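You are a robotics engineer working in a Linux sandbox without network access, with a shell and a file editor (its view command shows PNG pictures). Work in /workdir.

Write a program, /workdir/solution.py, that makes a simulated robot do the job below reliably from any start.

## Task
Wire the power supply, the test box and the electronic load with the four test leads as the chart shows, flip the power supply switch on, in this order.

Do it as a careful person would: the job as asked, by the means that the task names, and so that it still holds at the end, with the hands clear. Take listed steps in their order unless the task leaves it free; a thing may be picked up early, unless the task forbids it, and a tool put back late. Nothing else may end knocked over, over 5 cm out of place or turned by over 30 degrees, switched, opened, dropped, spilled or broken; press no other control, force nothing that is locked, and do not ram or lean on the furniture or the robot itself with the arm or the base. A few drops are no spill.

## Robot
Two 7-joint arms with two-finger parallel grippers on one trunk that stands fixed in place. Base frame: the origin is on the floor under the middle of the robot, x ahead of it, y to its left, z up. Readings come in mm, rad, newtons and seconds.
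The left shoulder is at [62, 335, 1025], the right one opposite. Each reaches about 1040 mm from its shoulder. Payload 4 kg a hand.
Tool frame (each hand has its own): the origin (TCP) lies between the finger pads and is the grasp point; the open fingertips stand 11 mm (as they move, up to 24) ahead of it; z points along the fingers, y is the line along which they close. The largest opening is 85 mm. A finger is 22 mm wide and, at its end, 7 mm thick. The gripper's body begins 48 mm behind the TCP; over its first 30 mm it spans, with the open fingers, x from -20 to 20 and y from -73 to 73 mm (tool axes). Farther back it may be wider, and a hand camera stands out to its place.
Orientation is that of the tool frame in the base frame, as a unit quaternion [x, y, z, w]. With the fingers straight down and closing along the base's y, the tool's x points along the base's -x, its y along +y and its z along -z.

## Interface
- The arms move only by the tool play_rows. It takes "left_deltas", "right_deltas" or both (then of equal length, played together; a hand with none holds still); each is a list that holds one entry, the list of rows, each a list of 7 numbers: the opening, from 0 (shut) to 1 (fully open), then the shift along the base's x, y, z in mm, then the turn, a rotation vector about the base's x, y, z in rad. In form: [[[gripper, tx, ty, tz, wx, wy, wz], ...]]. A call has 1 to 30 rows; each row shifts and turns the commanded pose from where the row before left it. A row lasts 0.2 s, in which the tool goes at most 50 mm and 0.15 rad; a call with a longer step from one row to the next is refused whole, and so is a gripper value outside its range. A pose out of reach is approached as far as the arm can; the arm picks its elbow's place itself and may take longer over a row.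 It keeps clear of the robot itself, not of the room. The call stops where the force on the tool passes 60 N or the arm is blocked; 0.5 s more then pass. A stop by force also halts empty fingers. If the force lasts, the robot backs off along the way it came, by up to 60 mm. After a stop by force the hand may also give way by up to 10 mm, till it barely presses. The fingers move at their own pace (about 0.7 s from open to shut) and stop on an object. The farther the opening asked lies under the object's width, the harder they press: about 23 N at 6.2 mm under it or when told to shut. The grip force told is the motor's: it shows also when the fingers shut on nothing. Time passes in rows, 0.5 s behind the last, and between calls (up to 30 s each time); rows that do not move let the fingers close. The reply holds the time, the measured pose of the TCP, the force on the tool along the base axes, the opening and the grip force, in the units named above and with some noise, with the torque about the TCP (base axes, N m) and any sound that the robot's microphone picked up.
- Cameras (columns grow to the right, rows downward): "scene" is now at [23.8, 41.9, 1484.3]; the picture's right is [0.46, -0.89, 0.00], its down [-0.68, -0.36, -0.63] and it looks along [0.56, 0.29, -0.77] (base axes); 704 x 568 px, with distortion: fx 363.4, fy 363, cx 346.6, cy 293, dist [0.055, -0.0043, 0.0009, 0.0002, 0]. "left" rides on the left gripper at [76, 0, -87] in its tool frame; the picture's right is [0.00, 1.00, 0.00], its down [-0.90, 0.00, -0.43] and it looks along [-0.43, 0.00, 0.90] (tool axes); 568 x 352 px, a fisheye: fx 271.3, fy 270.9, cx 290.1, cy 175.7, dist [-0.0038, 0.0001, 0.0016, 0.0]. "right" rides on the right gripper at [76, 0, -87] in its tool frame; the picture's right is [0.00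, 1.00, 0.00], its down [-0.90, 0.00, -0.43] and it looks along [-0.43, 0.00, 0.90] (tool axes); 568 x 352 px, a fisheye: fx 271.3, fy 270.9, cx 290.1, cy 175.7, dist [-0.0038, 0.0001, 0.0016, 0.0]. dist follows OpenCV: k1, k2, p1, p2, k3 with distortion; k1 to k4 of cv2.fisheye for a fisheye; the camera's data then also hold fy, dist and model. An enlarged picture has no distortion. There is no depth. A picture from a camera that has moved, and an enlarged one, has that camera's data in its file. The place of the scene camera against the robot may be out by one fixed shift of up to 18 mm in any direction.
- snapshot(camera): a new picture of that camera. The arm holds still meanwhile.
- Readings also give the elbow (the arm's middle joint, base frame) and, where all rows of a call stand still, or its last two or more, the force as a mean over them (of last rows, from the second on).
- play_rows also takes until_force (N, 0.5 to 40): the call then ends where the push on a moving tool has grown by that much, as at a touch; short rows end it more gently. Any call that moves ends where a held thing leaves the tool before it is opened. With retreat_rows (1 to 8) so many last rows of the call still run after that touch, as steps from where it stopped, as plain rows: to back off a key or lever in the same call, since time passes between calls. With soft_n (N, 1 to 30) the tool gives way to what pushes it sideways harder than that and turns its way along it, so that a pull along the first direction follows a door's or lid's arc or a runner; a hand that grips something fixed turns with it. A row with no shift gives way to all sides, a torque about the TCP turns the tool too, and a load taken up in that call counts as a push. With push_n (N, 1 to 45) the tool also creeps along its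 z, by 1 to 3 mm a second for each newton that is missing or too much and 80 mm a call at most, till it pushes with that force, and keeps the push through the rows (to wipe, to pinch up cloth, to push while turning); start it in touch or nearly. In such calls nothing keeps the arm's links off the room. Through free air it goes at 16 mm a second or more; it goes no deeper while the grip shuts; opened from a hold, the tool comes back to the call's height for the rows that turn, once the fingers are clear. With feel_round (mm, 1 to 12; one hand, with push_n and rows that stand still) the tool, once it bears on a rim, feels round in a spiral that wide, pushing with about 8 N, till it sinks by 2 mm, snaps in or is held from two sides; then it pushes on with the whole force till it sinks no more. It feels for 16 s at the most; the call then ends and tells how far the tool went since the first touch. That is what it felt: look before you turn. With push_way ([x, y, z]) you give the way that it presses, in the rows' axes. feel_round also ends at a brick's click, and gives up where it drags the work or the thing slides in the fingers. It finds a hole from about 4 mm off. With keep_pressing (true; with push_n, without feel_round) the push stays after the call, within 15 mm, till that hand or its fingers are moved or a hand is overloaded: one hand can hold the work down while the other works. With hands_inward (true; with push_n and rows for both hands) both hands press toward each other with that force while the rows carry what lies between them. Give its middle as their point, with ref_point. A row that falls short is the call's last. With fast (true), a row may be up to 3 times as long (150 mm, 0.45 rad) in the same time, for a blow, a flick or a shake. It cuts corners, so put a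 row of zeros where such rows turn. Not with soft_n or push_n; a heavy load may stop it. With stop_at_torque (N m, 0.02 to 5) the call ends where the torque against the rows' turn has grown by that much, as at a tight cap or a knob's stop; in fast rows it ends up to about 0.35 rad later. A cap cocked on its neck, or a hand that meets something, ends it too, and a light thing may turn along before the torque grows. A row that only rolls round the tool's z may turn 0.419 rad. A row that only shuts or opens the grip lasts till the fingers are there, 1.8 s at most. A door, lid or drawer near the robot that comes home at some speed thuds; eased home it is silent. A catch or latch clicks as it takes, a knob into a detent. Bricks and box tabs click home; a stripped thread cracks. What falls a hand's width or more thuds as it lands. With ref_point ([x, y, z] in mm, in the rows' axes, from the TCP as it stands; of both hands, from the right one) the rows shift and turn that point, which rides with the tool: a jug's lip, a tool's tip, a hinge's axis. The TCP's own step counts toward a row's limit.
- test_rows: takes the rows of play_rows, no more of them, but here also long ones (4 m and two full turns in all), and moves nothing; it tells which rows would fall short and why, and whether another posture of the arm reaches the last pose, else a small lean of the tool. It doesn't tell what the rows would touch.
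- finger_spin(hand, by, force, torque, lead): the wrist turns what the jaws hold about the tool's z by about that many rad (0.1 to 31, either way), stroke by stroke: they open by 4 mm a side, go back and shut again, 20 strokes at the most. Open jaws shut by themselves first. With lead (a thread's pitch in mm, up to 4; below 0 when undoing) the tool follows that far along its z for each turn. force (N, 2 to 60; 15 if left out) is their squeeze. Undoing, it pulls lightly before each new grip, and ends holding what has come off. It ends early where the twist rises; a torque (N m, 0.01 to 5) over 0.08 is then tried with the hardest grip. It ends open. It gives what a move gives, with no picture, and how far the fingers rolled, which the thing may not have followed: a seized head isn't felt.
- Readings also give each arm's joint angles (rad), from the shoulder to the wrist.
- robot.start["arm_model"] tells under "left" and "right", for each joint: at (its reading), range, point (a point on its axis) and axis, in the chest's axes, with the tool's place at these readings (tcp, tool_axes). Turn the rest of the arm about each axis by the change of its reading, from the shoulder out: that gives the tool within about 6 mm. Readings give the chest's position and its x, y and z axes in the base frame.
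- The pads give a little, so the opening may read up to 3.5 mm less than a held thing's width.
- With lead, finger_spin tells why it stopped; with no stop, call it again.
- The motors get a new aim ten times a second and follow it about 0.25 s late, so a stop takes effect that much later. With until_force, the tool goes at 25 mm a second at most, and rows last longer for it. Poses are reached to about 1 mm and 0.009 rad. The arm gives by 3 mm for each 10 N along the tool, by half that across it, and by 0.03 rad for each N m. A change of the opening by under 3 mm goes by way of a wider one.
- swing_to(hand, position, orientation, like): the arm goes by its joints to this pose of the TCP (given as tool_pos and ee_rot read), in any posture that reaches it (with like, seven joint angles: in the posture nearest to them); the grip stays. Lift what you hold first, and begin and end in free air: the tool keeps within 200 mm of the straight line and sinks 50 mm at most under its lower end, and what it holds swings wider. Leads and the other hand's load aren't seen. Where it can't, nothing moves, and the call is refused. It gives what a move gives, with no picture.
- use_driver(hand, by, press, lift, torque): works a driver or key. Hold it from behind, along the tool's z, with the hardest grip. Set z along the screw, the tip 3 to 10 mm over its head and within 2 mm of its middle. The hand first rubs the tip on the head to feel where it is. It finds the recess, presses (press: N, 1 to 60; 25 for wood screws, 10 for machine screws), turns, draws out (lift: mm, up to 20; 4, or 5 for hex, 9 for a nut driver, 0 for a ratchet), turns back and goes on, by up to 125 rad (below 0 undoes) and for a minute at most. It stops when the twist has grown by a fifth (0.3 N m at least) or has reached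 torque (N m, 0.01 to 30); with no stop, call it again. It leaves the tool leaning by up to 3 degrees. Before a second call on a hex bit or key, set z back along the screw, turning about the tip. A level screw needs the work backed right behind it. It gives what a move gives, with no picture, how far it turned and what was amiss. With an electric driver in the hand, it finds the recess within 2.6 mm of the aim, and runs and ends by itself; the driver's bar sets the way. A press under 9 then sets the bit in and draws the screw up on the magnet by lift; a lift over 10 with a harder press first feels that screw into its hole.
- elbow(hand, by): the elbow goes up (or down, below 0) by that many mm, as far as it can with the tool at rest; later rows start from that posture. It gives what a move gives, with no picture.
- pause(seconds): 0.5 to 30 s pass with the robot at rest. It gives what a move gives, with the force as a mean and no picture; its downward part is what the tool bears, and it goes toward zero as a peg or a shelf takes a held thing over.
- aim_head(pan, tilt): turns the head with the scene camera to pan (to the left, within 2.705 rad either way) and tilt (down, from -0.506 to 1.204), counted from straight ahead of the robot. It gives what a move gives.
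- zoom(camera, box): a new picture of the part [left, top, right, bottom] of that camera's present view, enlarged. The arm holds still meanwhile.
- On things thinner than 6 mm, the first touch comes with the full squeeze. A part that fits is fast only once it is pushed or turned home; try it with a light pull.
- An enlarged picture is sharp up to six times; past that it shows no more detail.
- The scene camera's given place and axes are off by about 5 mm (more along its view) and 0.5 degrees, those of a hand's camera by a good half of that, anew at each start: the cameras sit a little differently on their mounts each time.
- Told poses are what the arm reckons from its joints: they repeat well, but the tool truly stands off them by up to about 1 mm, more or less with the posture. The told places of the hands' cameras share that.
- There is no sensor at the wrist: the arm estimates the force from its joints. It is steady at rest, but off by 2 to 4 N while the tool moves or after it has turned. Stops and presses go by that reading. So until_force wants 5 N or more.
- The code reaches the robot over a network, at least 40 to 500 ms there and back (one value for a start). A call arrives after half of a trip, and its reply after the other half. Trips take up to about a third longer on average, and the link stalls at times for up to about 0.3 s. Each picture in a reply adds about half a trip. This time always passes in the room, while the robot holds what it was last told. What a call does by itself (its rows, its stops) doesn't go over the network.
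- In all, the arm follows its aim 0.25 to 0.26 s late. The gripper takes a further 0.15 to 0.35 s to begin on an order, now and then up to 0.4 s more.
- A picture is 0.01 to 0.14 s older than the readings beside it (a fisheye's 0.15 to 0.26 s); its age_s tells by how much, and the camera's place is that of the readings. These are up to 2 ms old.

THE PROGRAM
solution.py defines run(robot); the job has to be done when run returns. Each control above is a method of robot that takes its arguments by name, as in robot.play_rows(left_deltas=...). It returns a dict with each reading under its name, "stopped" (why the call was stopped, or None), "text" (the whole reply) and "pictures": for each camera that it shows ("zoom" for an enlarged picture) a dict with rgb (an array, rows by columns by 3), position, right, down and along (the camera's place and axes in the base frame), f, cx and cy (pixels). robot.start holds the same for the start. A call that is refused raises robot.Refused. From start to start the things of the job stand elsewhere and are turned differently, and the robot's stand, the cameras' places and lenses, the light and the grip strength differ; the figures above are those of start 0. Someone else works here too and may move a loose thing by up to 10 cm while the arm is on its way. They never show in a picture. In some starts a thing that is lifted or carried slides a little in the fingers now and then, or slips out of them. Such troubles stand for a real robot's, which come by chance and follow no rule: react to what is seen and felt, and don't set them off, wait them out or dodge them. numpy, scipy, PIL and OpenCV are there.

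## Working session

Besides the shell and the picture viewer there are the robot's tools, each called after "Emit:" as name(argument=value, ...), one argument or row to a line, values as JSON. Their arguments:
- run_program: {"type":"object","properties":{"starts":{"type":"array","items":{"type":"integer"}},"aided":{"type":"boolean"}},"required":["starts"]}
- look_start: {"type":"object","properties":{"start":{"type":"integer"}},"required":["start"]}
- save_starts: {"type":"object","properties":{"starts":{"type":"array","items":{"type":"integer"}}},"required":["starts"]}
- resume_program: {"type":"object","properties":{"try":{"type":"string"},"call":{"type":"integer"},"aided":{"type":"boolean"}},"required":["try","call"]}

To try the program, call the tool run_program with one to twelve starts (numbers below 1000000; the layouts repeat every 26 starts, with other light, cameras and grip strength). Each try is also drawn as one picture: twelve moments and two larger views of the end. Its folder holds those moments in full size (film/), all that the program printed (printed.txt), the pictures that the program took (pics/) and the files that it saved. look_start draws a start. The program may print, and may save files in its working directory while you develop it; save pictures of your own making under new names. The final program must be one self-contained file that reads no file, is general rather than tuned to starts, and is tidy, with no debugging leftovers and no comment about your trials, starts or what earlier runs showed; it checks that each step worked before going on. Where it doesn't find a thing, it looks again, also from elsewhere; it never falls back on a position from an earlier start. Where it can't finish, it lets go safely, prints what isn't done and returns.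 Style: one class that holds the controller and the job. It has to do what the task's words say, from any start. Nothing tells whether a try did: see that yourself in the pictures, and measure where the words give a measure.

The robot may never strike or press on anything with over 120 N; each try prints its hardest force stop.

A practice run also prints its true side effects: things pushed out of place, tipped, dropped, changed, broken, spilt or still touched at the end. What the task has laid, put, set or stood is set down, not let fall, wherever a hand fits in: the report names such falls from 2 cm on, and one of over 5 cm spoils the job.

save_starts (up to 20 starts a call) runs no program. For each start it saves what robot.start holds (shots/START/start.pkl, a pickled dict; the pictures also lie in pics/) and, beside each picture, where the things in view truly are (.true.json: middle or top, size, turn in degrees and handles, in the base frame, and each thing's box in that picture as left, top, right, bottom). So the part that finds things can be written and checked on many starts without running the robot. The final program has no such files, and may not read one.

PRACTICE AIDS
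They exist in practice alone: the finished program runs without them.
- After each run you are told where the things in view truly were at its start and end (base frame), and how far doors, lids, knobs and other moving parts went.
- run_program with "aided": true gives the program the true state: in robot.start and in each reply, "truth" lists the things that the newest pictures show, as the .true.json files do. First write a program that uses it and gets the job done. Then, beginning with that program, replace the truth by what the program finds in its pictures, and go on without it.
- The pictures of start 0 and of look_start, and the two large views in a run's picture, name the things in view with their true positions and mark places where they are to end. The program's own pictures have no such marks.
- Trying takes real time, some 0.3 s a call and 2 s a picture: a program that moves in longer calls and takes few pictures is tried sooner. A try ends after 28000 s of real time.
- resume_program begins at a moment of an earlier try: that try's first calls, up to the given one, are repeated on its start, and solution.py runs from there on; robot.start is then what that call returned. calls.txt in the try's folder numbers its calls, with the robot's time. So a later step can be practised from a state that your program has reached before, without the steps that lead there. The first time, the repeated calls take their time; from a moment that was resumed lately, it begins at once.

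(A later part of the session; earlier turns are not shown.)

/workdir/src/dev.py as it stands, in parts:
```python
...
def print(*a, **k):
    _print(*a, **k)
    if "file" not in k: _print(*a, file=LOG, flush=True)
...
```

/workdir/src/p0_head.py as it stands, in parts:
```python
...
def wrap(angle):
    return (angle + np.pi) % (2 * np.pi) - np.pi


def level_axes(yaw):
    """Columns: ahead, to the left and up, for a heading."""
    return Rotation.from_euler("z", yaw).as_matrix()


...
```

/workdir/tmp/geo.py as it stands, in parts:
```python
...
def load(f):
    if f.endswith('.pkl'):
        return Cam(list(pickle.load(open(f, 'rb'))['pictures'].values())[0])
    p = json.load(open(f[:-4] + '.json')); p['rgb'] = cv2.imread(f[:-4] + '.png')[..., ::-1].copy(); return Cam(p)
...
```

View /workdir/start0/pics/000_scene.png

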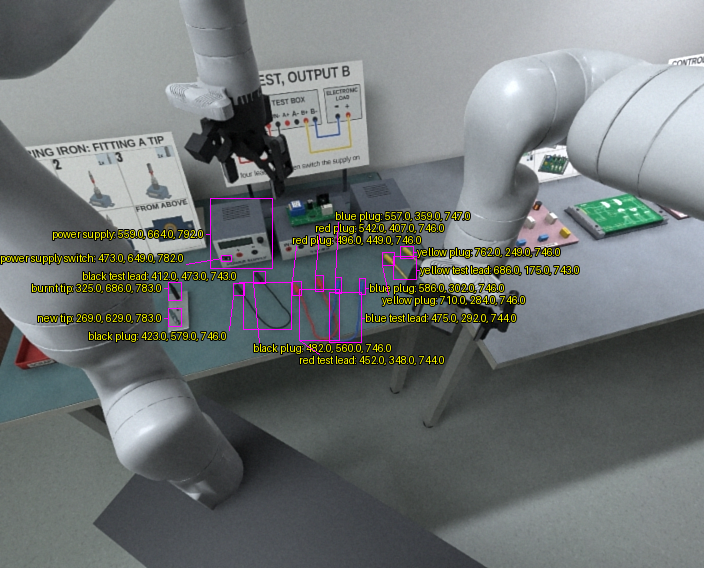

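```bash
cd /workdir && ls runs/011_start5 runs/011_start5/film shots | head -120; cat runs/011_start5/log.txt | cut -c1-190 | head -150
```

```text
runs/011_start5:
calls.txt
film
film.png
held_031.pkl
held_053.pkl
held_075.pkl
held_090.pkl
held_105.pkl
held_127.pkl
held_160.pkl
held_175.pkl
held_198.pkl
held_221.pkl
held_236.pkl
held_251.pkl
held_256.pkl
held_261.pkl
held_283.pkl
held_298.pkl
log.txt
pics
printed.txt
see_020.pkl
see_023.pkl
see_042.pkl
see_045.pkl
see_064.pkl
see_067.pkl
see_081.pkl
see_084.pkl
see_096.pkl
see_099.pkl
see_116.pkl
see_119.pkl
see_151.pkl
see_154.pkl
see_166.pkl
see_169.pkl
see_187.pkl
see_190.pkl
see_210.pkl
see_213.pkl
see_227.pkl
see_230.pkl
see_242.pkl
see_245.pkl
see_272.pkl
see_275.pkl
see_289.pkl
see_292.pkl
see_309.pkl
see_311.pkl
see_313.pkl
see_315.pkl
see_317.pkl
see_319.pkl
see_321.pkl
solution.py

runs/011_start5/film:
00_0s.png
01_30s.png
02_51s.png
03_74s.png
04_97s.png
05_122s.png
06_146s.png
07_183s.png
08_244s.png
09_303s.png
10_376s.png
11_452s.png

shots:
0
1
10
11
12
13
14
15
16
17
18
19
2
20
21
22
23
24
25
3
4
5
6
7
8
9
[#6 t5 right] bench {'red': [0, 2], 'black': [1, 3], 'yellow': [6, 9], 'blue': [7, 8]}
    supply [689.9 180.5 797.4] -1.4
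    box [674.1  46.5 797.4] -0.0
    load [ 691.  -212.5  797.4] -1.6
[#8 t18 left] flipped [-1.9  0.5 -2.   2.1 -2.6 -1.  -0.3]
  sighted [0, 1, 2, 3, 4, 5]
  sighted [1, 2, 3, 4, 5]
  sighted [0, 1, 2, 3, 4, 5, 6]
  sighted [0, 1, 2, 3, 4]
calib n 23 mount [-2.6  3.6  1.2] [ 0.1 -0.2 -0. ] misfit 0.16
[#18 t30 left] survey supply
    supply [695.1 194.5 782.1] -1.1 err [-0.2  0.3  0.1] -0.1
    box [680.2  59.8 782.1] 0.1 err [ 0.2 -0.2  0.1] 0.1
    load [ 696.6 -198.8  782.1] -1.6 err [0.2 1.  0.1] -0.6
[#20 t32 left] see [557.5 109.8 746.5] 165
      black 0.83 [616.3 166.8 746.5] -17 crowd 0.00 err [0.8 0.2 0.5] 0
      black 0.82 [604.  105.9 746.5] -17 crowd 0.00 err [0.4 0.2 0.5] 0
      red 0.95 [589.4 -16.9 746.5] 0 crowd 0.07 err [0.4 1.1 0.5] 0
      red 0.94 [597.7  45.1 746.5] 0 crowd 0.03 err [0.7 1.1 0.5] 0
[#20 t32 left] PICK red [597.7  45.1 746.5]
[#23 t35 left] see [583.7  45.1 746.5] 50
      red 0.92 [599.7  43.8 746.5] 0 crowd 0.00 err [ 2.7 -0.2  0.5] 0
      guarded True [577.2  43.1 766.5] [-0.2 -0.7  0.1]
[#26 t40 left] grip 0.0 -> 12.9 38.1 [577.2  43.2 766.6] [-0.1 -0.7  1.2]
[#27 t42 left] PLUG_IN 2
[#31 t46 left] held slip [-3.4 -0.1  0.2] yaw,pitch [-0.   0.4] q 0.75 err [-0.1  0.   0.4] tilt 90
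      socket [0.  0.5 0.3]
   #33 play_rows stopped in row 11 (left hand): the force on the tool changed by as much as was asked; the commanded pose now lies on the row's line, as far along as the tool got []
      guarded False [655.3  59.7 802.2] [0.7 1.3 0.1]
[#33 t50 left] entered gap 6.1 [0.7 1.3 0.1]
      gap 5.8 [-7.8  2.7  1.6]
      gap 5.1 [-9.5  3.   1.6]
   #36 play_rows None ['heard: snap']
      gap 2.2 [-6.9  2.   1.4]
      gap 2.2 [ 1.3  0.9 -0.3]
[#38 t56 left] grip 21.0 -> 21.4 0.0 [659.3  59.6 802.3] [ 1.2  0.7 -0.6]
      gap 17.3 [ 1.7  0.8 -0.8]
[#39 t57 left] SEATED 2
[#42 t60 left] see [589.6  88.  746.5] 165
      black 0.78 [601.  104.2 746.5] -17 crowd 0.00 err [-1.9 -2.2  0.5] 0
      black 0.78 [613.3 165.1 746.5] -17 crowd 0.01 err [-1.6 -2.3  0.5] 0
      red 0.94 [589.  -25.6 746.5] -17 crowd 0.00 err [-1.4 -0.9 -0.5] 0
[#42 t60 left] PICK black [601.  104.2 746.5]
[#45 t63 left] see [587.7 108.4 746.5] 50
      black 0.67 [605.4 104.8 746.5] -17 crowd 0.00 err [ 2.1 -0.4  0.5] 0
      guarded True [583.4 111.6 766.8] [ 0.1 -0.6 -0.4]
[#48 t68 left] grip 0.0 -> 12.9 37.4 [583.4 111.7 766.8] [ 0.   0.5 -1.1]
[#49 t70 left] PLUG_IN 3
[#53 t74 left] held slip [-2.3 -0.1 -0.2] yaw,pitch [0.1 0.1] q 0.76 err [-0.6 -0.6  0.1] tilt 90
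      socket [0.  0.2 0.2]
   #55 play_rows stopped in row 11 (left hand): the force on the tool changed by as much as was asked; the commanded pose now lies on the row's line, as far along as the tool got []
      guarded False [654.7  25.7 802.5] [3.  0.1 0.1]
[#55 t78 left] entered gap 5.4 [3.  0.1 0.1]
      gap 5.4 [-4.   2.3  2.3]
      gap 5.1 [-7.5  3.8  2.8]
   #58 play_rows None ['heard: snap']
      gap 2.1 [-6.1  2.8  2.5]
      gap 2.2 [0.4 0.6 1.1]
[#60 t84 left] grip 21.0 -> 21.4 0.0 [659.   25.6 802.2] [1.3 2.3 1. ]
      gap 16.7 [2.8 0.5 0. ]
[#61 t86 left] SEATED 3
[#64 t88 left] see [587.7  73.8 746.5] 165
      black 0.77 [617.9 171.5 746.5] 28 crowd 0.03 err [ 1.2 -0.  -0.5] 1
      red 0.94 [592.4 -24.3 746.5] -18 crowd 0.01 err [ 1.8  0.5 -0.5] -1
[#64 t88 left] PICK black [617.9 171.5 746.5]
[#67 t91 left] see [605.5 165.  746.5] 50
      black 0.83 [619.3 173.  746.5] 29 crowd 0.21 err [ 3.2  0.6 -0.5] 2
      guarded True [599.2 162.1 766.6] [-0.1 -0.5  1.2]
[#70 t97 left] grip 0.0 -> 12.9 38.1 [599.2 162.1 766.7] [0.4 0.2 1. ]
[#71 t98 left] PLUG_IN 1
[#75 t102 left] held slip [-3.7  0.6  0.4] yaw,pitch [ 0.8 -0.5] q 0.75 err [-0.5 -0.3 -0.2] tilt 89
Trying again: the plug sits badly in the fingers.
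   #76 play_rows stopped in row 8 (left hand): the force on the tool changed by as much as was asked; the commanded pose now lies on the row's line, as far along as the tool got []
      guarded False [631.3 160.7 768.4] [-0.6  0.   1.9]
[#77 t107 left] grip 22.0 -> 21.4 0.1 [631.5 160.5 769.4] [ 1.2 -1.5  0.4]
[#81 t112 left] see [592.3  72.6 746.5] 165
      black 0.82 [650.7 156.8 746.5] 17 crowd 0.02 err [ 0.  -0.2  0.5] 1
      red 0.94 [590.7 -25.5 746.5] -18 crowd 0.00 err [ 0.5 -1.  -0.5] 0
[#81 t112 left] PICK black [650.7 156.8 746.5]
[#84 t115 left] see [637.3 152.6 746.5] 50
      black 0.85 [653.7 158.1 746.5] 17 crowd 0.08 err [3.3 0.2 0.5] 1
      guarded True [632.1 150.9 766.8] [-0.3 -1.3 -0.9]
[#87 t120 left] grip 0.0 -> 12.9 38.0 [632.1 150.8 766.9] [ 0.  -0.6 -1.8]
[#88 t122 left] PLUG_IN 1
[#90 t124 left] held slip [-3.6  0.5 -0.2] yaw,pitch [ 0.2 -0.1] q 0.75 err [0.3 0.4 0.2] tilt 90
Trying again: the plug sits badly in the fingers.
      guarded True [631.8 159.9 768.4] [-0.8 -0.8  1.4]
[#92 t128 left] grip 22.0 -> 21.8 0.0 [631.9 160.  768.6] [-0.2 -1.4  1.9]
[#96 t133 left] see [607.3  65.8 746.5] 165
      black 0.81 [652.7 157.  746.5] 16 crowd 0.02 err [ 0.8 -1.3 -0.5] 0
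      red 0.94 [592.2 -25.1 746.5] -19 crowd 0.00 err [ 1.8 -0.1 -0.5] -1
[#96 t133 left] PICK black [652.7 157.  746.5]
[#99 t136 left] see [639.3 153.1 746.5] 50
      black 0.85 [653.8 158.7 746.5] 17 crowd 0.08 err [ 2.3  0.1 -0.5] 1
      guarded True [632.4 151.8 766.6] [ 2.7 -1.6  1.8]
[#102 t141 left] grip 0.0 -> 12.9 37.4 [632.4 151.7 766.8] [ 1.3 -1.4  2.1]
[#103 t142 left] PLUG_IN 1
[#105 t144 left] held slip [-2.9  0.1  0.5] yaw,pitch [-0.2  0.1] q 0.75 err [ 0.  -0.3  0.6] tilt 90
      socket [-0.   0.5  0.6]
   #107 play_rows stopped in row 11 (left hand): the force on the tool changed by as much as was asked; the commanded pose now lies on the row's line, as far along as the tool got []
      guarded False [669.7 159.7 801.7] [ 1.1 -0.7  0.1]
[#107 t149 left] entered gap 6.0 [ 1.1 -0.7  0.1]
      gap 5.9 [-7.6  2.   2.1]
      gap 5.2 [-10.6   3.4   2.6]
   #110 play_rows None ['heard: snap']
      gap 2.4 [-8.1  0.7  2.4]
      gap 2.4 [-0.5  0.5 -0.2]
[#112 t154 left] grip 21.0 -> 20.3 0.1 [673.3 159.4 801.6] [-0.7  0.  -0.3]
      gap 16.9 [ 1.3 -0.4 -0.5]
[#113 t156 left] SEATED 1
[#116 t159 left] see [578.9 -20.5 746.5] 165
      red 0.93 [591.3 -25.3 746.5] -18 crowd 0.01 err [ 0.8  0.4 -0.5] 0
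[#116 t159 left] PICK red [591.3 -25.3 746.5]
[#119 t163 left] see [578.  -20.9 746.5] 50
      red 0.92 [594.4 -25.7 746.5] -18 crowd 0.00 err [ 3.8  0.9 -0.5] 0
      guarded True [572.6 -18.1 766.5] [3.6 1.2 1.6]
[#122 t168 left] grip 0.0 -> 12.9 37.2 [572.4 -18.2 766.7] [1.2 0.1 1.5]
[#123 t169 left] PLUG_IN 0
[#127 t175 left] held slip [-3.3  0.1  0.4] yaw,pitch [0.5 0. ] q 0.73 err [-0.7 -0.5  0.4] tilt 90
      socket [-0.  -0.1  0.6]
   #129 play_rows stopped in row 9 (left hand): the force on the tool changed by as much as was asked; the commanded pose now lies on the row's line, as far along as the tool got []
      guarded False [669.6 194.9 802.4] [-0.5 -0.4  0.3]
[#129 t179 left] entered gap 7.0 [-0.5 -0.4  0.3]
      gap 7.0 [-7.7  0.5  3.2]
      gap 6.3 [-11.1   0.    4. ]
      gap 5.4 [-11.5   0.3   4.7]
   #133 play_rows None ['heard: snap']
      gap 1.7 [-9.4 -1.4  4.5]
      gap 1.7 [-0.2 -2.8  1.3]
[#135 t186 left] grip 21.0 -> 20.3 0.1 [674.  195.8 801.7] [-1.2  0.  -0.3]
      gap 18.4 [-0.3 -0.5 -1.7]
[#136 t187 left] SEATED 0
[#139 t207 right] flipped [-1.9  0.5 -2.   2.  -2.6 -1.  -0.3]
  sighted [4, 5, 6, 7, 8, 9]
  sighted [4, 5, 6, 7, 8, 9]
  sighted [4, 5, 6, 7, 8, 9]
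  sighted [4, 5, 6, 7, 8, 9]
calib n 24 mount [ 1.8  1.8 -0.5] [-0.3  0.2  0.1] misfit 0.19
[#149 t218 right] survey load
    supply [695.3 194.5 784. ] -1.1 err [0.  0.3 2. ] -0.1
    box [679.6  59.9 784. ] 0.2 err [-0.4 -0.1  2. ] 0.2
    load [ 697.6 -199.   784. ] -1.3 err [1.2 0.8 2. ] -0.3
[#151 t221 right] see [ 558.7 -154.7  748.4] 165
      yellow 0.93 [ 611.7 -214.5  748.4] 7 crowd 0.00 err [0.8 0.  2.4] 0
      yellow 0.92 [ 613.5 -276.8  748.4] 7 crowd 0.00 err [1.7 0.7 2.4] 0
      blue 0.94 [563.8 -60.9 748.4] 14 crowd 0.62 err [0.2 0.4 2.4] 0
      blue 0.94 [ 582.6 -120.2  748.4] 14 crowd 0.33 err [ 0.9 -0.   2.4] 0
[#151 t221 right] PICK blue [ 582.6 -120.2  748.4]
[#154 t224 right] see [ 569.  -123.5  748.4] 50
      blue 0.91 [ 586.4 -119.9  748.4] 14 crowd 0.16 err [ 4.7 -0.7  2.4] 0
```

View /workdir/runs/011_start5/film.png

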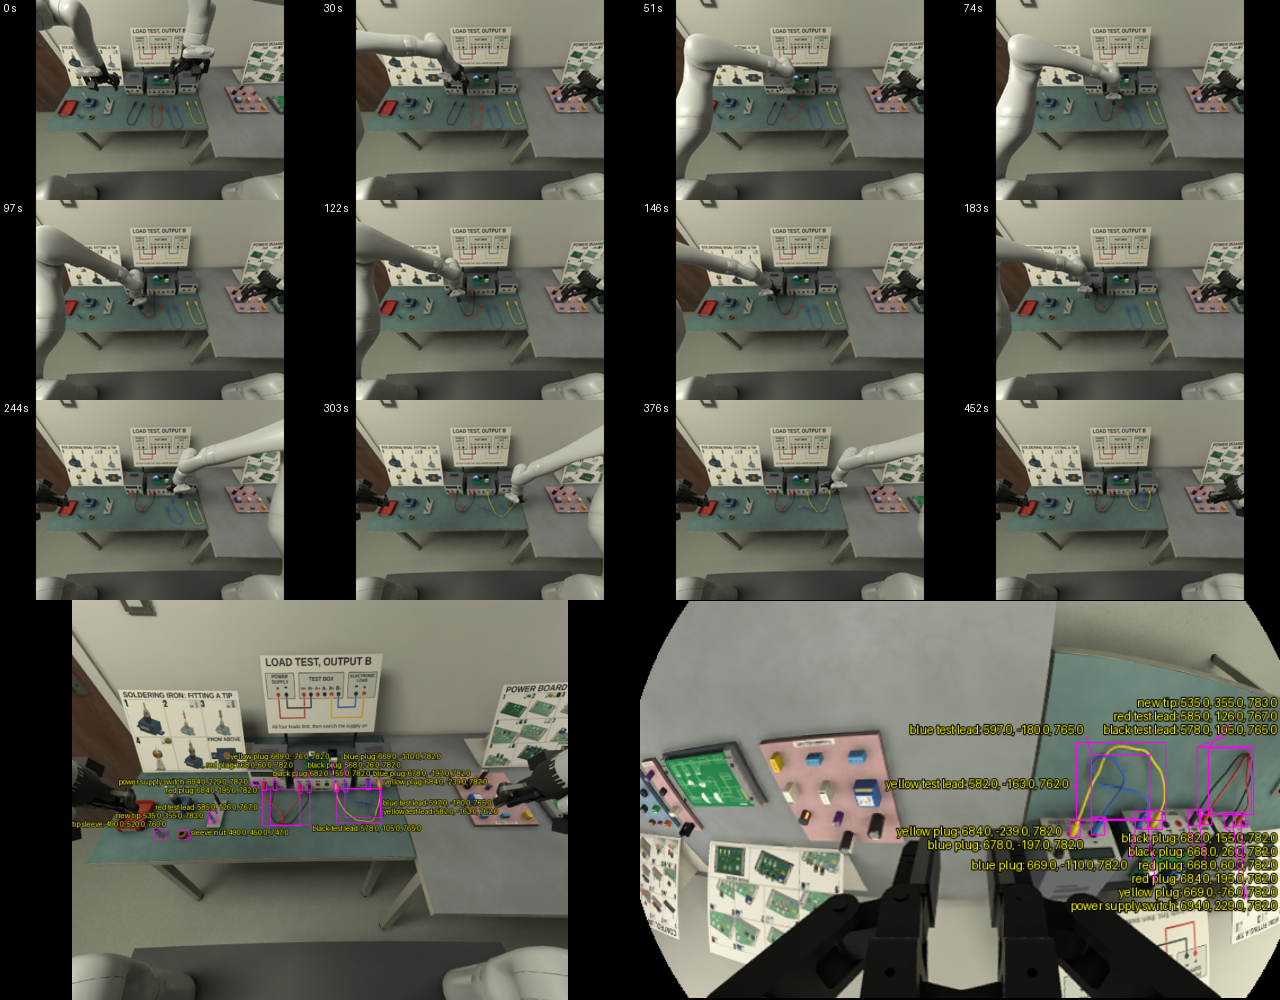

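```bash
cd /workdir && cat runs/011_start5/log.txt | cut -c1-150 | tail -n +150 | grep -v "gap" | head -120; ls shots/5 shots/5/pics; python3 -c "
import json
for t in json.load(open('shots/5/pics/000_scene.true.json')): print(t)
" | cut -c1-260
```

```text
      blue 0.91 [ 586.4 -119.9  748.4] 14 crowd 0.16 err [ 4.7 -0.7  2.4] 0
      guarded True [ 564.2 -125.9  768.9] [-0.9 -0.4  3. ]
[#157 t229 right] grip 0.0 -> 12.9 37.9 [ 564.3 -126.   768.8] [-0.5  0.   2.2]
[#158 t231 right] PLUG_IN 7
[#160 t232 right] held slip [-4.   0.6  0.9] yaw,pitch [0.1 0.4] q 0.77 err [0.3 0.2 2.9] tilt 91
Trying again: the plug sits badly in the fingers.
      guarded True [ 616.7 -109.6  769.1] [2.1 0.9 1.3]
[#162 t237 right] grip 22.0 -> 22.2 0.1 [ 616.8 -109.6  769.2] [ 0.9 -0.7  1.9]
[#166 t242 right] see [ 579.2 -170.7  748.4] 165
      yellow 0.94 [ 612.  -213.7  748.4] 7 crowd 0.02 err [1.2 0.9 2.4] 0
      yellow 0.93 [ 613.6 -275.7  748.4] 7 crowd 0.00 err [1.9 1.7 2.4] 0
      blue 0.94 [ 635.4 -105.3  748.4] 10 crowd 0.33 err [0.8 1.7 2.4] 0
      blue 0.94 [563.9 -59.5 748.4] 11 crowd 0.78 err [0.4 1.5 1.4] 1
[#166 t242 right] PICK blue [ 635.4 -105.3  748.4]
[#169 t244 right] see [ 621.6 -107.7  748.4] 50
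      blue 0.91 [ 638.4 -106.   748.4] 10 crowd 0.18 err [3.7 0.4 2.4] 0
      guarded True [ 615.7 -110.7  769. ] [ 0.4 -4.2 -2.1]
[#172 t250 right] grip 0.0 -> 12.9 38.7 [ 615.6 -110.6  769.3] [ 0.2 -4.6 -2.4]
[#173 t252 right] PLUG_IN 7
[#175 t253 right] held slip [-3.4  0.5  0.1] yaw,pitch [-0.3 -0.5] q 0.77 err [0.7 0.3 2.5] tilt 90
      socket [0.  0.3 0.6]
   #177 play_rows stopped in row 11 (right hand): the force on the tool changed by as much as was asked; the commanded pose now lies on the row's line
      guarded False [ 656.1 -110.7  804.8] [ 0.8  0.  -0.9]
   #181 play_rows None ['heard: snap']
[#183 t264 right] grip 21.0 -> 21.4 0.1 [ 661.5 -110.6  804.5] [ 0.6  0.5 -3.1]
[#184 t265 right] SEATED 7
[#187 t268 right] see [ 582.7 -185.   748.4] 165
      yellow 0.94 [ 612.3 -214.9  748.4] 7 crowd 0.04 err [ 1.3 -0.4  2.4] 0
      yellow 0.94 [ 614.  -277.3  748.4] 7 crowd 0.00 err [2.1 0.1 2.4] 0
      blue 0.93 [567.6 -44.5 748.4] 33 crowd 0.73 err [2.  0.7 1.4] 1
[#187 t268 right] PICK yellow [ 612.3 -214.9  748.4]
[#190 t271 right] see [ 598.4 -216.7  748.4] 50
      yellow 0.92 [ 614.2 -214.4  748.4] 7 crowd 0.19 err [ 3.3 -0.1  2.4] 0
      guarded True [ 591.3 -217.3  768.4] [-0.5 -0.2  1.5]
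[#193 t276 right] grip 0.0 -> 12.9 38.0 [ 591.2 -217.3  768.4] [ 0.4 -1.  -0.1]
[#194 t278 right] PLUG_IN 6
[#198 t282 right] held slip [-2.8  0.8  0.8] yaw,pitch [ 1.  -0.4] q 0.75 err [ 0.6 -0.2  2.9] tilt 90
      socket [0.  0.3 0.5]
   #200 play_rows stopped in row 10 (right hand): the force on the tool changed by as much as was asked; the commanded pose now lies on the row's line
      guarded False [654.9 -76.5 803.8] [-0.9  1.5 -1.1]
   #204 play_rows None ['heard: snap']
[#206 t293 right] grip 21.0 -> 21.4 0.1 [660.5 -76.5 803.4] [ 1.5  1.  -0.2]
[#207 t295 right] SEATED 6
[#210 t298 right] see [ 578.  -165.6  748.4] 165
      yellow 0.94 [ 611.7 -281.9  748.4] -40 crowd 0.00 err [2.3 0.8 1.4] 0
      blue 0.91 [572.8 -22.7 748.4] 49 crowd 0.83 err [1.1 0.4 1.4] 1
[#210 t298 right] PICK yellow [ 611.7 -281.9  748.4]
[#213 t301 right] see [ 601.  -272.9  748.4] 50
      yellow 0.91 [ 613.2 -284.   748.4] -40 crowd 0.00 err [4.8 0.2 1.4] 0
      guarded True [ 595.8 -269.2  768.9] [-2.   0.2  0.2]
[#216 t306 right] grip 0.0 -> 12.9 37.5 [ 595.8 -269.4  768.9] [-1.7  0.3  0.6]
[#217 t308 right] PLUG_IN 9
[#221 t312 right] held slip [-4.   0.7  0.4] yaw,pitch [ 0.  -0.4] q 0.76 err [-0.2  0.3  2.8] tilt 90
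Trying again: the plug sits badly in the fingers.
      guarded True [ 633.6 -237.2  769.2] [ 2.6 -1.8  0.6]
[#223 t317 right] grip 22.0 -> 21.4 0.0 [ 633.7 -237.3  769.3] [ 2.5 -1.6  0.8]
[#227 t321 right] see [ 582.3 -153.1  748.4] 165
      yellow 0.94 [ 655.8 -241.7  748.4] -22 crowd 0.00 err [2.2 1.3 2.4] 0
      blue 0.89 [572.  -19.4 748.4] 62 crowd 0.68 err [0.7 0.8 1.4] 1
[#227 t321 right] PICK yellow [ 655.8 -241.7  748.4]
[#230 t324 right] see [ 642.8 -236.6  748.4] 50
      yellow 0.92 [ 657.5 -243.6  748.4] -22 crowd 0.00 err [4.6 0.2 2.4] 0
      guarded True [ 637.  -235.1  769.2] [0.5 1.2 1.4]
[#233 t330 right] grip 0.0 -> 12.9 37.5 [ 637.  -235.1  769.2] [-0.7  1.3  0.8]
[#234 t332 right] PLUG_IN 9
[#236 t333 right] held slip [-4.7  0.7  0.6] yaw,pitch [ 0.2 -0.1] q 0.76 err [ 0.7 -0.2  2.7] tilt 90
Trying again: the plug sits badly in the fingers.
      guarded True [ 634.  -237.7  769.9] [-1.3  1.1  1. ]
[#238 t338 right] grip 22.0 -> 21.4 0.1 [ 634.1 -237.7  770.1] [-0.8  1.   0.9]
[#242 t342 right] see [ 604.1 -134.1  748.4] 165
      yellow 0.93 [ 655.7 -243.7  748.4] -24 crowd 0.00 err [2.5 1.1 2.4] 1
      blue 0.89 [572.8 -20.  748.4] 62 crowd 0.71 err [ 0.6 -0.3  1.4] 1
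[#242 t342 right] PICK yellow [ 655.7 -243.7  748.4]
[#245 t345 right] see [ 642.9 -238.   748.4] 50
      yellow 0.92 [ 656.9 -244.5  748.4] -24 crowd 0.00 err [3.9 0.9 2.4] 1
      guarded True [ 635.6 -234.7  768.4] [ 3.  -2.7  1.8]
[#248 t350 right] grip 0.0 -> 12.9 38.1 [ 635.7 -234.8  768.6] [ 2.3 -1.9  2.1]
[#249 t352 right] PLUG_IN 9
[#251 t353 right] held slip [-3.3  0.4  1. ] yaw,pitch [-0.1 -0.5] q 0.76 err [-0.4  0.5  2.9] tilt 90
      socket [0.  0.2 0.9]
   #253 play_rows stopped in row 5 (right hand): the force on the tool changed by as much as was asked; the commanded pose now lies on the row's line,
      guarded False [ 662.1 -238.1  803.6] [ 0.7 -0.4 -1.7]
[#256 t359 right] held slip [-3.3  0.6  0.9] yaw,pitch [-0.1 -0.4] q 0.75 err [0.1 0.1 2.6] tilt 91
      socket [ 0.   0.2 -0.3]
   #258 play_rows stopped in row 5 (right hand): the force on the tool changed by as much as was asked; the commanded pose now lies on the row's line,
      guarded False [ 661.4 -238.6  802.9] [ 1.2 -0.1  1.6]
[#261 t364 right] held slip [-3.2  0.5  0.7] yaw,pitch [-0.1 -0.4] q 0.75 err [0.1 0.3 3.2] tilt 90
      socket [-0.   0.   0.2]
   #263 play_rows stopped in row 11 (right hand): the force on the tool changed by as much as was asked; the commanded pose now lies on the row's line
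      guarded False [ 671.6 -238.6  804.2] [2.3 0.6 0.1]
   #266 play_rows None ['heard: snap']
[#268 t375 right] grip 21.0 -> 20.7 0.2 [ 675.4 -238.8  804.3] [1.2 0.4 0.4]
[#269 t376 right] SEATED 9
[#272 t379 right] see [566.2 -32.3 748.4] 165
      blue 0.91 [571.4 -22.4 748.4] 74 crowd 0.00 err [-0.8 -0.6  1.4] 0
[#272 t379 right] PICK blue [571.4 -22.4 748.4]
[#275 t384 right] see [567.6 -35.8 748.4] 50
      blue 0.90 [571.6 -19.  748.4] 74 crowd 0.07 err [2.5 0.2 1.4] 0
      guarded True [565.5 -40.8 768.9] [ 1.1  0.3 -1.3]
[#278 t389 right] grip 0.0 -> 12.9 37.5 [566.8 -40.9 769.1] [-0.1  1.  -1. ]
[#279 t391 right] PLUG_IN 8
[#283 t396 right] held slip [-4.2  0.8  0.1] yaw,pitch [-0.  -0.9] q 0.76 err [ 0.3 -0.2  2.9] tilt 90
Trying again: the plug sits badly in the fingers.
      guarded True [ 635.3 -197.3  769.9] [ 0.8 -0.1 -1.4]
[#285 t401 right] grip 22.0 -> 21.4 0.2 [ 635.3 -197.4  770. ] [ 0.6 -0.9 -2.5]
[#289 t406 right] see [567.6 -35.8 748.4] 165
      blue 0.95 [ 644.5 -195.7  748.4] -13 crowd 0.00 err [ 3.   0.4 -0.6] 4
[#289 t406 right] PICK blue [ 644.5 -195.7  748.4]
[#292 t409 right] see [ 630.8 -192.7  748.4] 50
      blue 0.93 [ 646.3 -197.1  748.4] -19 crowd 0.24 err [ 5.2 -0.4 -0.6] -2
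      guarded True [ 624.9 -189.8  768.9] [ 0.7 -0.7 -0.9]
[#295 t414 right] grip 0.0 -> 12.9 37.4 [ 624.9 -190.1  769. ] [ 0.8 -0.4 -0.8]
[#296 t416 right] PLUG_IN 8
[#298 t417 right] held slip [ 5.6  0.8 -7. ] yaw,pitch [ -0.9 -12. ] q 0.52 err [11.1 -0.1 -7.7] tilt 74
      socket [-0.   0.1  0.4]
      guarded True [ 662.5 -198.9  803.2] [-3.1  0.5 -3.6]
[#305 t428 right] grip 21.0 -> 20.3 0.0 [ 668.5 -199.2  802.3] [-1.   0.6 -1.9]
Trying again: the plug did not snap home.
[#309 t433 right] see [ 630.8 -192.7  748.4] 165
[#311 t435 right] see [ 567.7 -196.   748.4] 165
shots/5:
pics
start.pkl

shots/5/pics:
000_left.json
000_left.png
000_left.true.json
000_right.json
000_right.png
000_right.true.json
000_scene.json
000_scene.png
000_scene.true.json
time_s
things
```

```bash
cd /workdir && python3 -c "
import json
for t in json.load(open('shots/5/pics/000_scene.true.json'))['things']: print(t)
" | cut -c1-260; cat > tmp/lay.py <<'E'
exec(open('/workdir/tmp/t.py').read())
rows=[]
for s in range(26):
    T={}
    P=[]
    for c in ('scene','left','right'):
        for t in json.load(open(f'/workdir/shots/{s}/pics/000_{c}.true.json'))['things']:
            if t['name'].endswith(' plug'):
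                if all(np.linalg.norm(np.array(t['centre'])-p['centre'])>3 for p in P): P.append(t)
            else: T[t['name']]=t
    if 'power supply switch' not in T and 'power supply' not in T: print(s,'no supply', list(T)); continue
    sup=T.get('power supply'); 
    if sup is None: print(s,'only switch'); continue
    a=np.radians(sup['yaw']+90); o=np.array([*sup['centre'][:2],782])+level_axes(a)@[-70,14,0]
    h=np.radians(45) if s==0 else 0
    f=lambda t: ((np.array(t['centre'])-o)@level_axes(h))[:2].round()
    print(s, o[:2].round(), round(np.degrees(a-h)), ' '.join('%s%s/%d'%(p['name'][:3],f(p).astype(int),wrap(np.radians(p['yaw']+90)-h)*57.3) for p in P if p['name'][:3] in('bla',)), '|', ' '.join('%s%s'%(n[:5],f(T[n]).astype(int)) for n in ('new tip','burnt tip') if n in T))
E
python3 tmp/lay.py
```

```text
{'name': 'black test lead', 'centre': [499.0, 170.0, 743.0], 'corners': [[434.0, 167.0, 742.0], [569.0, 116.0, 746.0], [581.0, 177.0, 746.0], [448.0, 206.0, 742.0]], 'top_z': 746.0, 'box': [257, 301, 302, 355]}
{'name': 'black plug', 'centre': [605.0, 170.0, 746.0], 'size': [13.0, 13.0, 54.0], 'yaw': -107.0, 'tilt': 90, 'foot_top_z': [740.0, 753.0], 'box': [276, 286, 286, 302]}
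{'name': 'black plug', 'centre': [593.0, 109.0, 746.0], 'size': [13.0, 13.0, 54.0], 'yaw': -107.0, 'tilt': 90, 'foot_top_z': [740.0, 753.0], 'box': [299, 289, 308, 305]}
{'name': 'red test lead', 'centre': [477.0, 14.0, 743.0], 'corners': [[420.0, 40.0, 742.0], [422.0, -8.0, 742.0], [553.0, -18.0, 746.0], [561.0, 44.0, 746.0]], 'top_z': 746.0, 'box': [327, 307, 357, 362]}
{'name': 'red plug', 'centre': [586.0, 44.0, 746.0], 'size': [13.0, 13.0, 54.0], 'yaw': -90.0, 'tilt': 90, 'foot_top_z': [740.0, 753.0], 'box': [327, 291, 332, 307]}
{'name': 'red plug', 'centre': [578.0, -18.0, 746.0], 'size': [13.0, 13.0, 54.0], 'yaw': -90.0, 'tilt': 90, 'foot_top_z': [740.0, 753.0], 'box': [351, 292, 356, 310]}
{'name': 'blue test lead', 'centre': [461.0, -119.0, 743.0], 'corners': [[401.0, -109.0, 742.0], [416.0, -157.0, 742.0], [547.0, -129.0, 746.0], [529.0, -70.0, 746.0]], 'top_z': 746.0, 'box': [375, 310, 417, 367]}
{'name': 'blue plug', 'centre': [553.0, -64.0, 746.0], 'size': [13.0, 13.0, 54.0], 'yaw': -76.0, 'tilt': 90, 'foot_top_z': [740.0, 753.0], 'box': [368, 300, 376, 317]}
{'name': 'blue plug', 'centre': [571.0, -123.0, 746.0], 'size': [13.0, 13.0, 54.0], 'yaw': -76.0, 'tilt': 90, 'foot_top_z': [740.0, 753.0], 'box': [391, 294, 400, 311]}
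{'name': 'yellow test lead', 'centre': [497.0, -260.0, 743.0], 'corners': [[435.0, -247.0, 742.0], [442.0, -293.0, 742.0], [577.0, -282.0, 746.0], [575.0, -220.0, 746.0]], 'top_z': 746.0, 'box': [432, 299, 475, 353]}
{'name': 'yellow plug', 'centre': [600.0, -216.0, 746.0], 'size': [13.0, 13.0, 54.0], 'yaw': -83.0, 'tilt': 90, 'foot_top_z': [740.0, 753.0], 'box': [426, 285, 434, 301]}
{'name': 'yellow plug', 'centre': [601.0, -279.0, 746.0], 'size': [13.0, 13.0, 54.0], 'yaw': -83.0, 'tilt': 90, 'foot_top_z': [740.0, 753.0], 'box': [450, 284, 459, 300]}
{'name': 'power supply switch', 'centre': [694.0, 229.0, 782.0], 'handles': [[691.0, 230.0, 782.0]], 'moves': 'turns', 'axis': [0.0, 0.0, 1.0], 'pivot': [696.0, 228.0, 782.0], 'now': -12.0, 'shut_open': [-12.0, 12.0], 'box': [256, 257, 265, 263]}
{'name': 'new tip', 'centre': [535.0, 355.0, 783.0], 'size': [11.0, 11.0, 62.0], 'yaw': -90.0, 'tilt': 0, 'foot_top_z': [752.0, 814.0], 'box': [193, 300, 204, 317]}
{'name': 'burnt tip', 'centre': [615.0, 355.0, 783.0], 'size': [11.0, 11.0, 62.0], 'yaw': -90.0, 'tilt': 0, 'foot_top_z': [752.0, 814.0], 'box': [201, 274, 212, 291]}
{'name': 'tip stand', 'centre': [575.0, 355.0, 751.0], 'size': [120.0, 46.0, 23.0], 'yaw': 0.0, 'tilt': 0, 'foot_top_z': [740.0, 763.0], 'box': [190, 284, 221, 325]}
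0 [499. 625.] -1 bla[-87  21]/22 bla[-58 -34]/22 | new t[-160  165] burnt[-80 166]
1 only switch
2 only switch
3 only switch
4 only switch
5 only switch
6 only switch
7 only switch
8 only switch
9 only switch
10 only switch
11 only switch
12 only switch
13 only switch
14 only switch
15 only switch
16 only switch
17 only switch
18 only switch
19 only switch
20 only switch
21 only switch
22 only switch
23 only switch
24 only switch
25 only switch
```

```bash
cd /workdir && cat > tmp/lay.py <<'E'
exec(open('/workdir/tmp/t.py').read())
for s in range(26):
    T={}
    P=[]
    for c in ('scene','left','right'):
        for t in json.load(open(f'/workdir/shots/{s}/pics/000_{c}.true.json'))['things']:
            if t['name'].endswith(' plug'):
                if all(np.linalg.norm(np.array(t['centre'])-p['centre'])>3 for p in P): P.append(t)
            else: T[t['name']]=t
    o=np.array(T['power supply switch']['pivot'])
    h=np.radians(45) if s==0 else 0
    f=lambda t: ((np.array(t['centre'])-o)@level_axes(h))[:2].round()
    print(s, o[:2].astype(int), ' '.join('%s%s/%d'%(p['name'][:3],f(p).astype(int),wrap(np.radians(p['yaw']+90)-h)*57.3) for p in P if p['name'][:3] in('bla',)), '|', ' '.join('%s%s'%(n[:5],f(T[n]).astype(int)) for n in ('new tip','burnt tip') if n in T), 'maxx %d'%max(f(p)[0] for p in P))
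E
python3 tmp/lay.py
```

```text
0 [475 650] bla[-87 -13]/22 bla[-59 -69]/22 | new t[-161  131] burnt[-81 132] maxx -59
1 [646 227] bla[-70 -11]/-31 bla[-97 -67]/-31 | new t[-161  128] burnt[-81 128] maxx -70
2 [700 173] bla[-89  -9]/-2 bla[-84 -72]/-2 | new t[-165  132] burnt[-85 132] maxx -69
3 [642 317] bla[-93 -10]/-24 bla[-113  -69]/-24 | new t[-157  138] burnt[-77 138] maxx -56
4 [678 222] bla[-91 -56]/6 bla[ -78 -117]/6 | new t[-143  133] burnt[-63 133] maxx -40
5 [696 228] bla[-91 -58]/-17 bla[-103 -119]/-17 | new t[-161  127] burnt[-81 127] maxx -91
6 [630 170] bla[-86  -7]/8 bla[-71 -68]/8 | new t[-145  135] burnt[-65 135] maxx -49
7 [650 324] bla[-133  -38]/-7 bla[-135 -101]/-7 | new t[-165  131] burnt[-85 131] maxx -69
8 [713 224] bla[-89 -53]/21 bla[ -61 -109]/21 | new t[-178  131] burnt[-98 131] maxx -61
9 [678 217] bla[-87 -26]/9 bla[-76 -85]/7 | new t[-143  138] burnt[-63 138] maxx -69
10 [730 120] bla[-92   9]/16 bla[-69 -49]/15 | new t[-145  135] maxx -69
11 [630 220] bla[-65  23]/-1 bla[-60 -39]/-1 | new t[-145  135] burnt[-65 135] maxx -59
12 [677 219] bla[-115  -64]/-12 bla[-122 -126]/-12 | new t[-142  136] maxx -46
13 [695 277] bla[-102   -4]/6 bla[-90 -65]/6 | new t[-160  128] burnt[-80 128] maxx -70
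14 [693 217] bla[-79 -21]/10 bla[-63 -81]/10 | new t[-158  138] burnt[-78 138] maxx -63
15 [630 170] bla[-54   0]/-10 bla[-59 -62]/-10 | new t[-145  135] burnt[-65 135] maxx -54
16 [630 270] bla[-62 -50]/-12 bla[ -69 -112]/-12 | new t[-145  135] burnt[-65 135] maxx -62
17 [680 270] bla[-80 -18]/-33 bla[-108  -73]/-33 | new t[-145  135] burnt[-65 135] maxx -72
18 [629 273] bla[-79 -29]/15 bla[-57 -88]/15 | new t[-144  132] burnt[-64 132] maxx -57
19 [693 170] bla[-106  -43]/12 bla[ -87 -102]/12 | new t[-158  135] burnt[-78 135] maxx -87
20 [692 226] bla[-73  15]/-2 bla[-74 -46]/0 | new t[-157  129] burnt[-77 129] maxx -54
21 [696 221] bla[-89   7]/-3 bla[-86 -55]/-3 | new t[-161  134] burnt[-81 134] maxx -84
22 [700 219] bla[-59 -33]/-30 bla[-84 -90]/-30 | new t[-165  136] burnt[-85 136] maxx -59
23 [630 120] bla[-71 -11]/-23 bla[-90 -71]/-23 | new t[-145  135] burnt[-65 135] maxx -71
24 [642 176] bla[-66 -50]/-25 bla[ -86 -109]/-25 | new t[-157  129] maxx -52
25 [680 277] bla[-74 -18]/-37 bla[-106  -71]/-37 | new t[-145  128] burnt[-65 128] maxx -71
```

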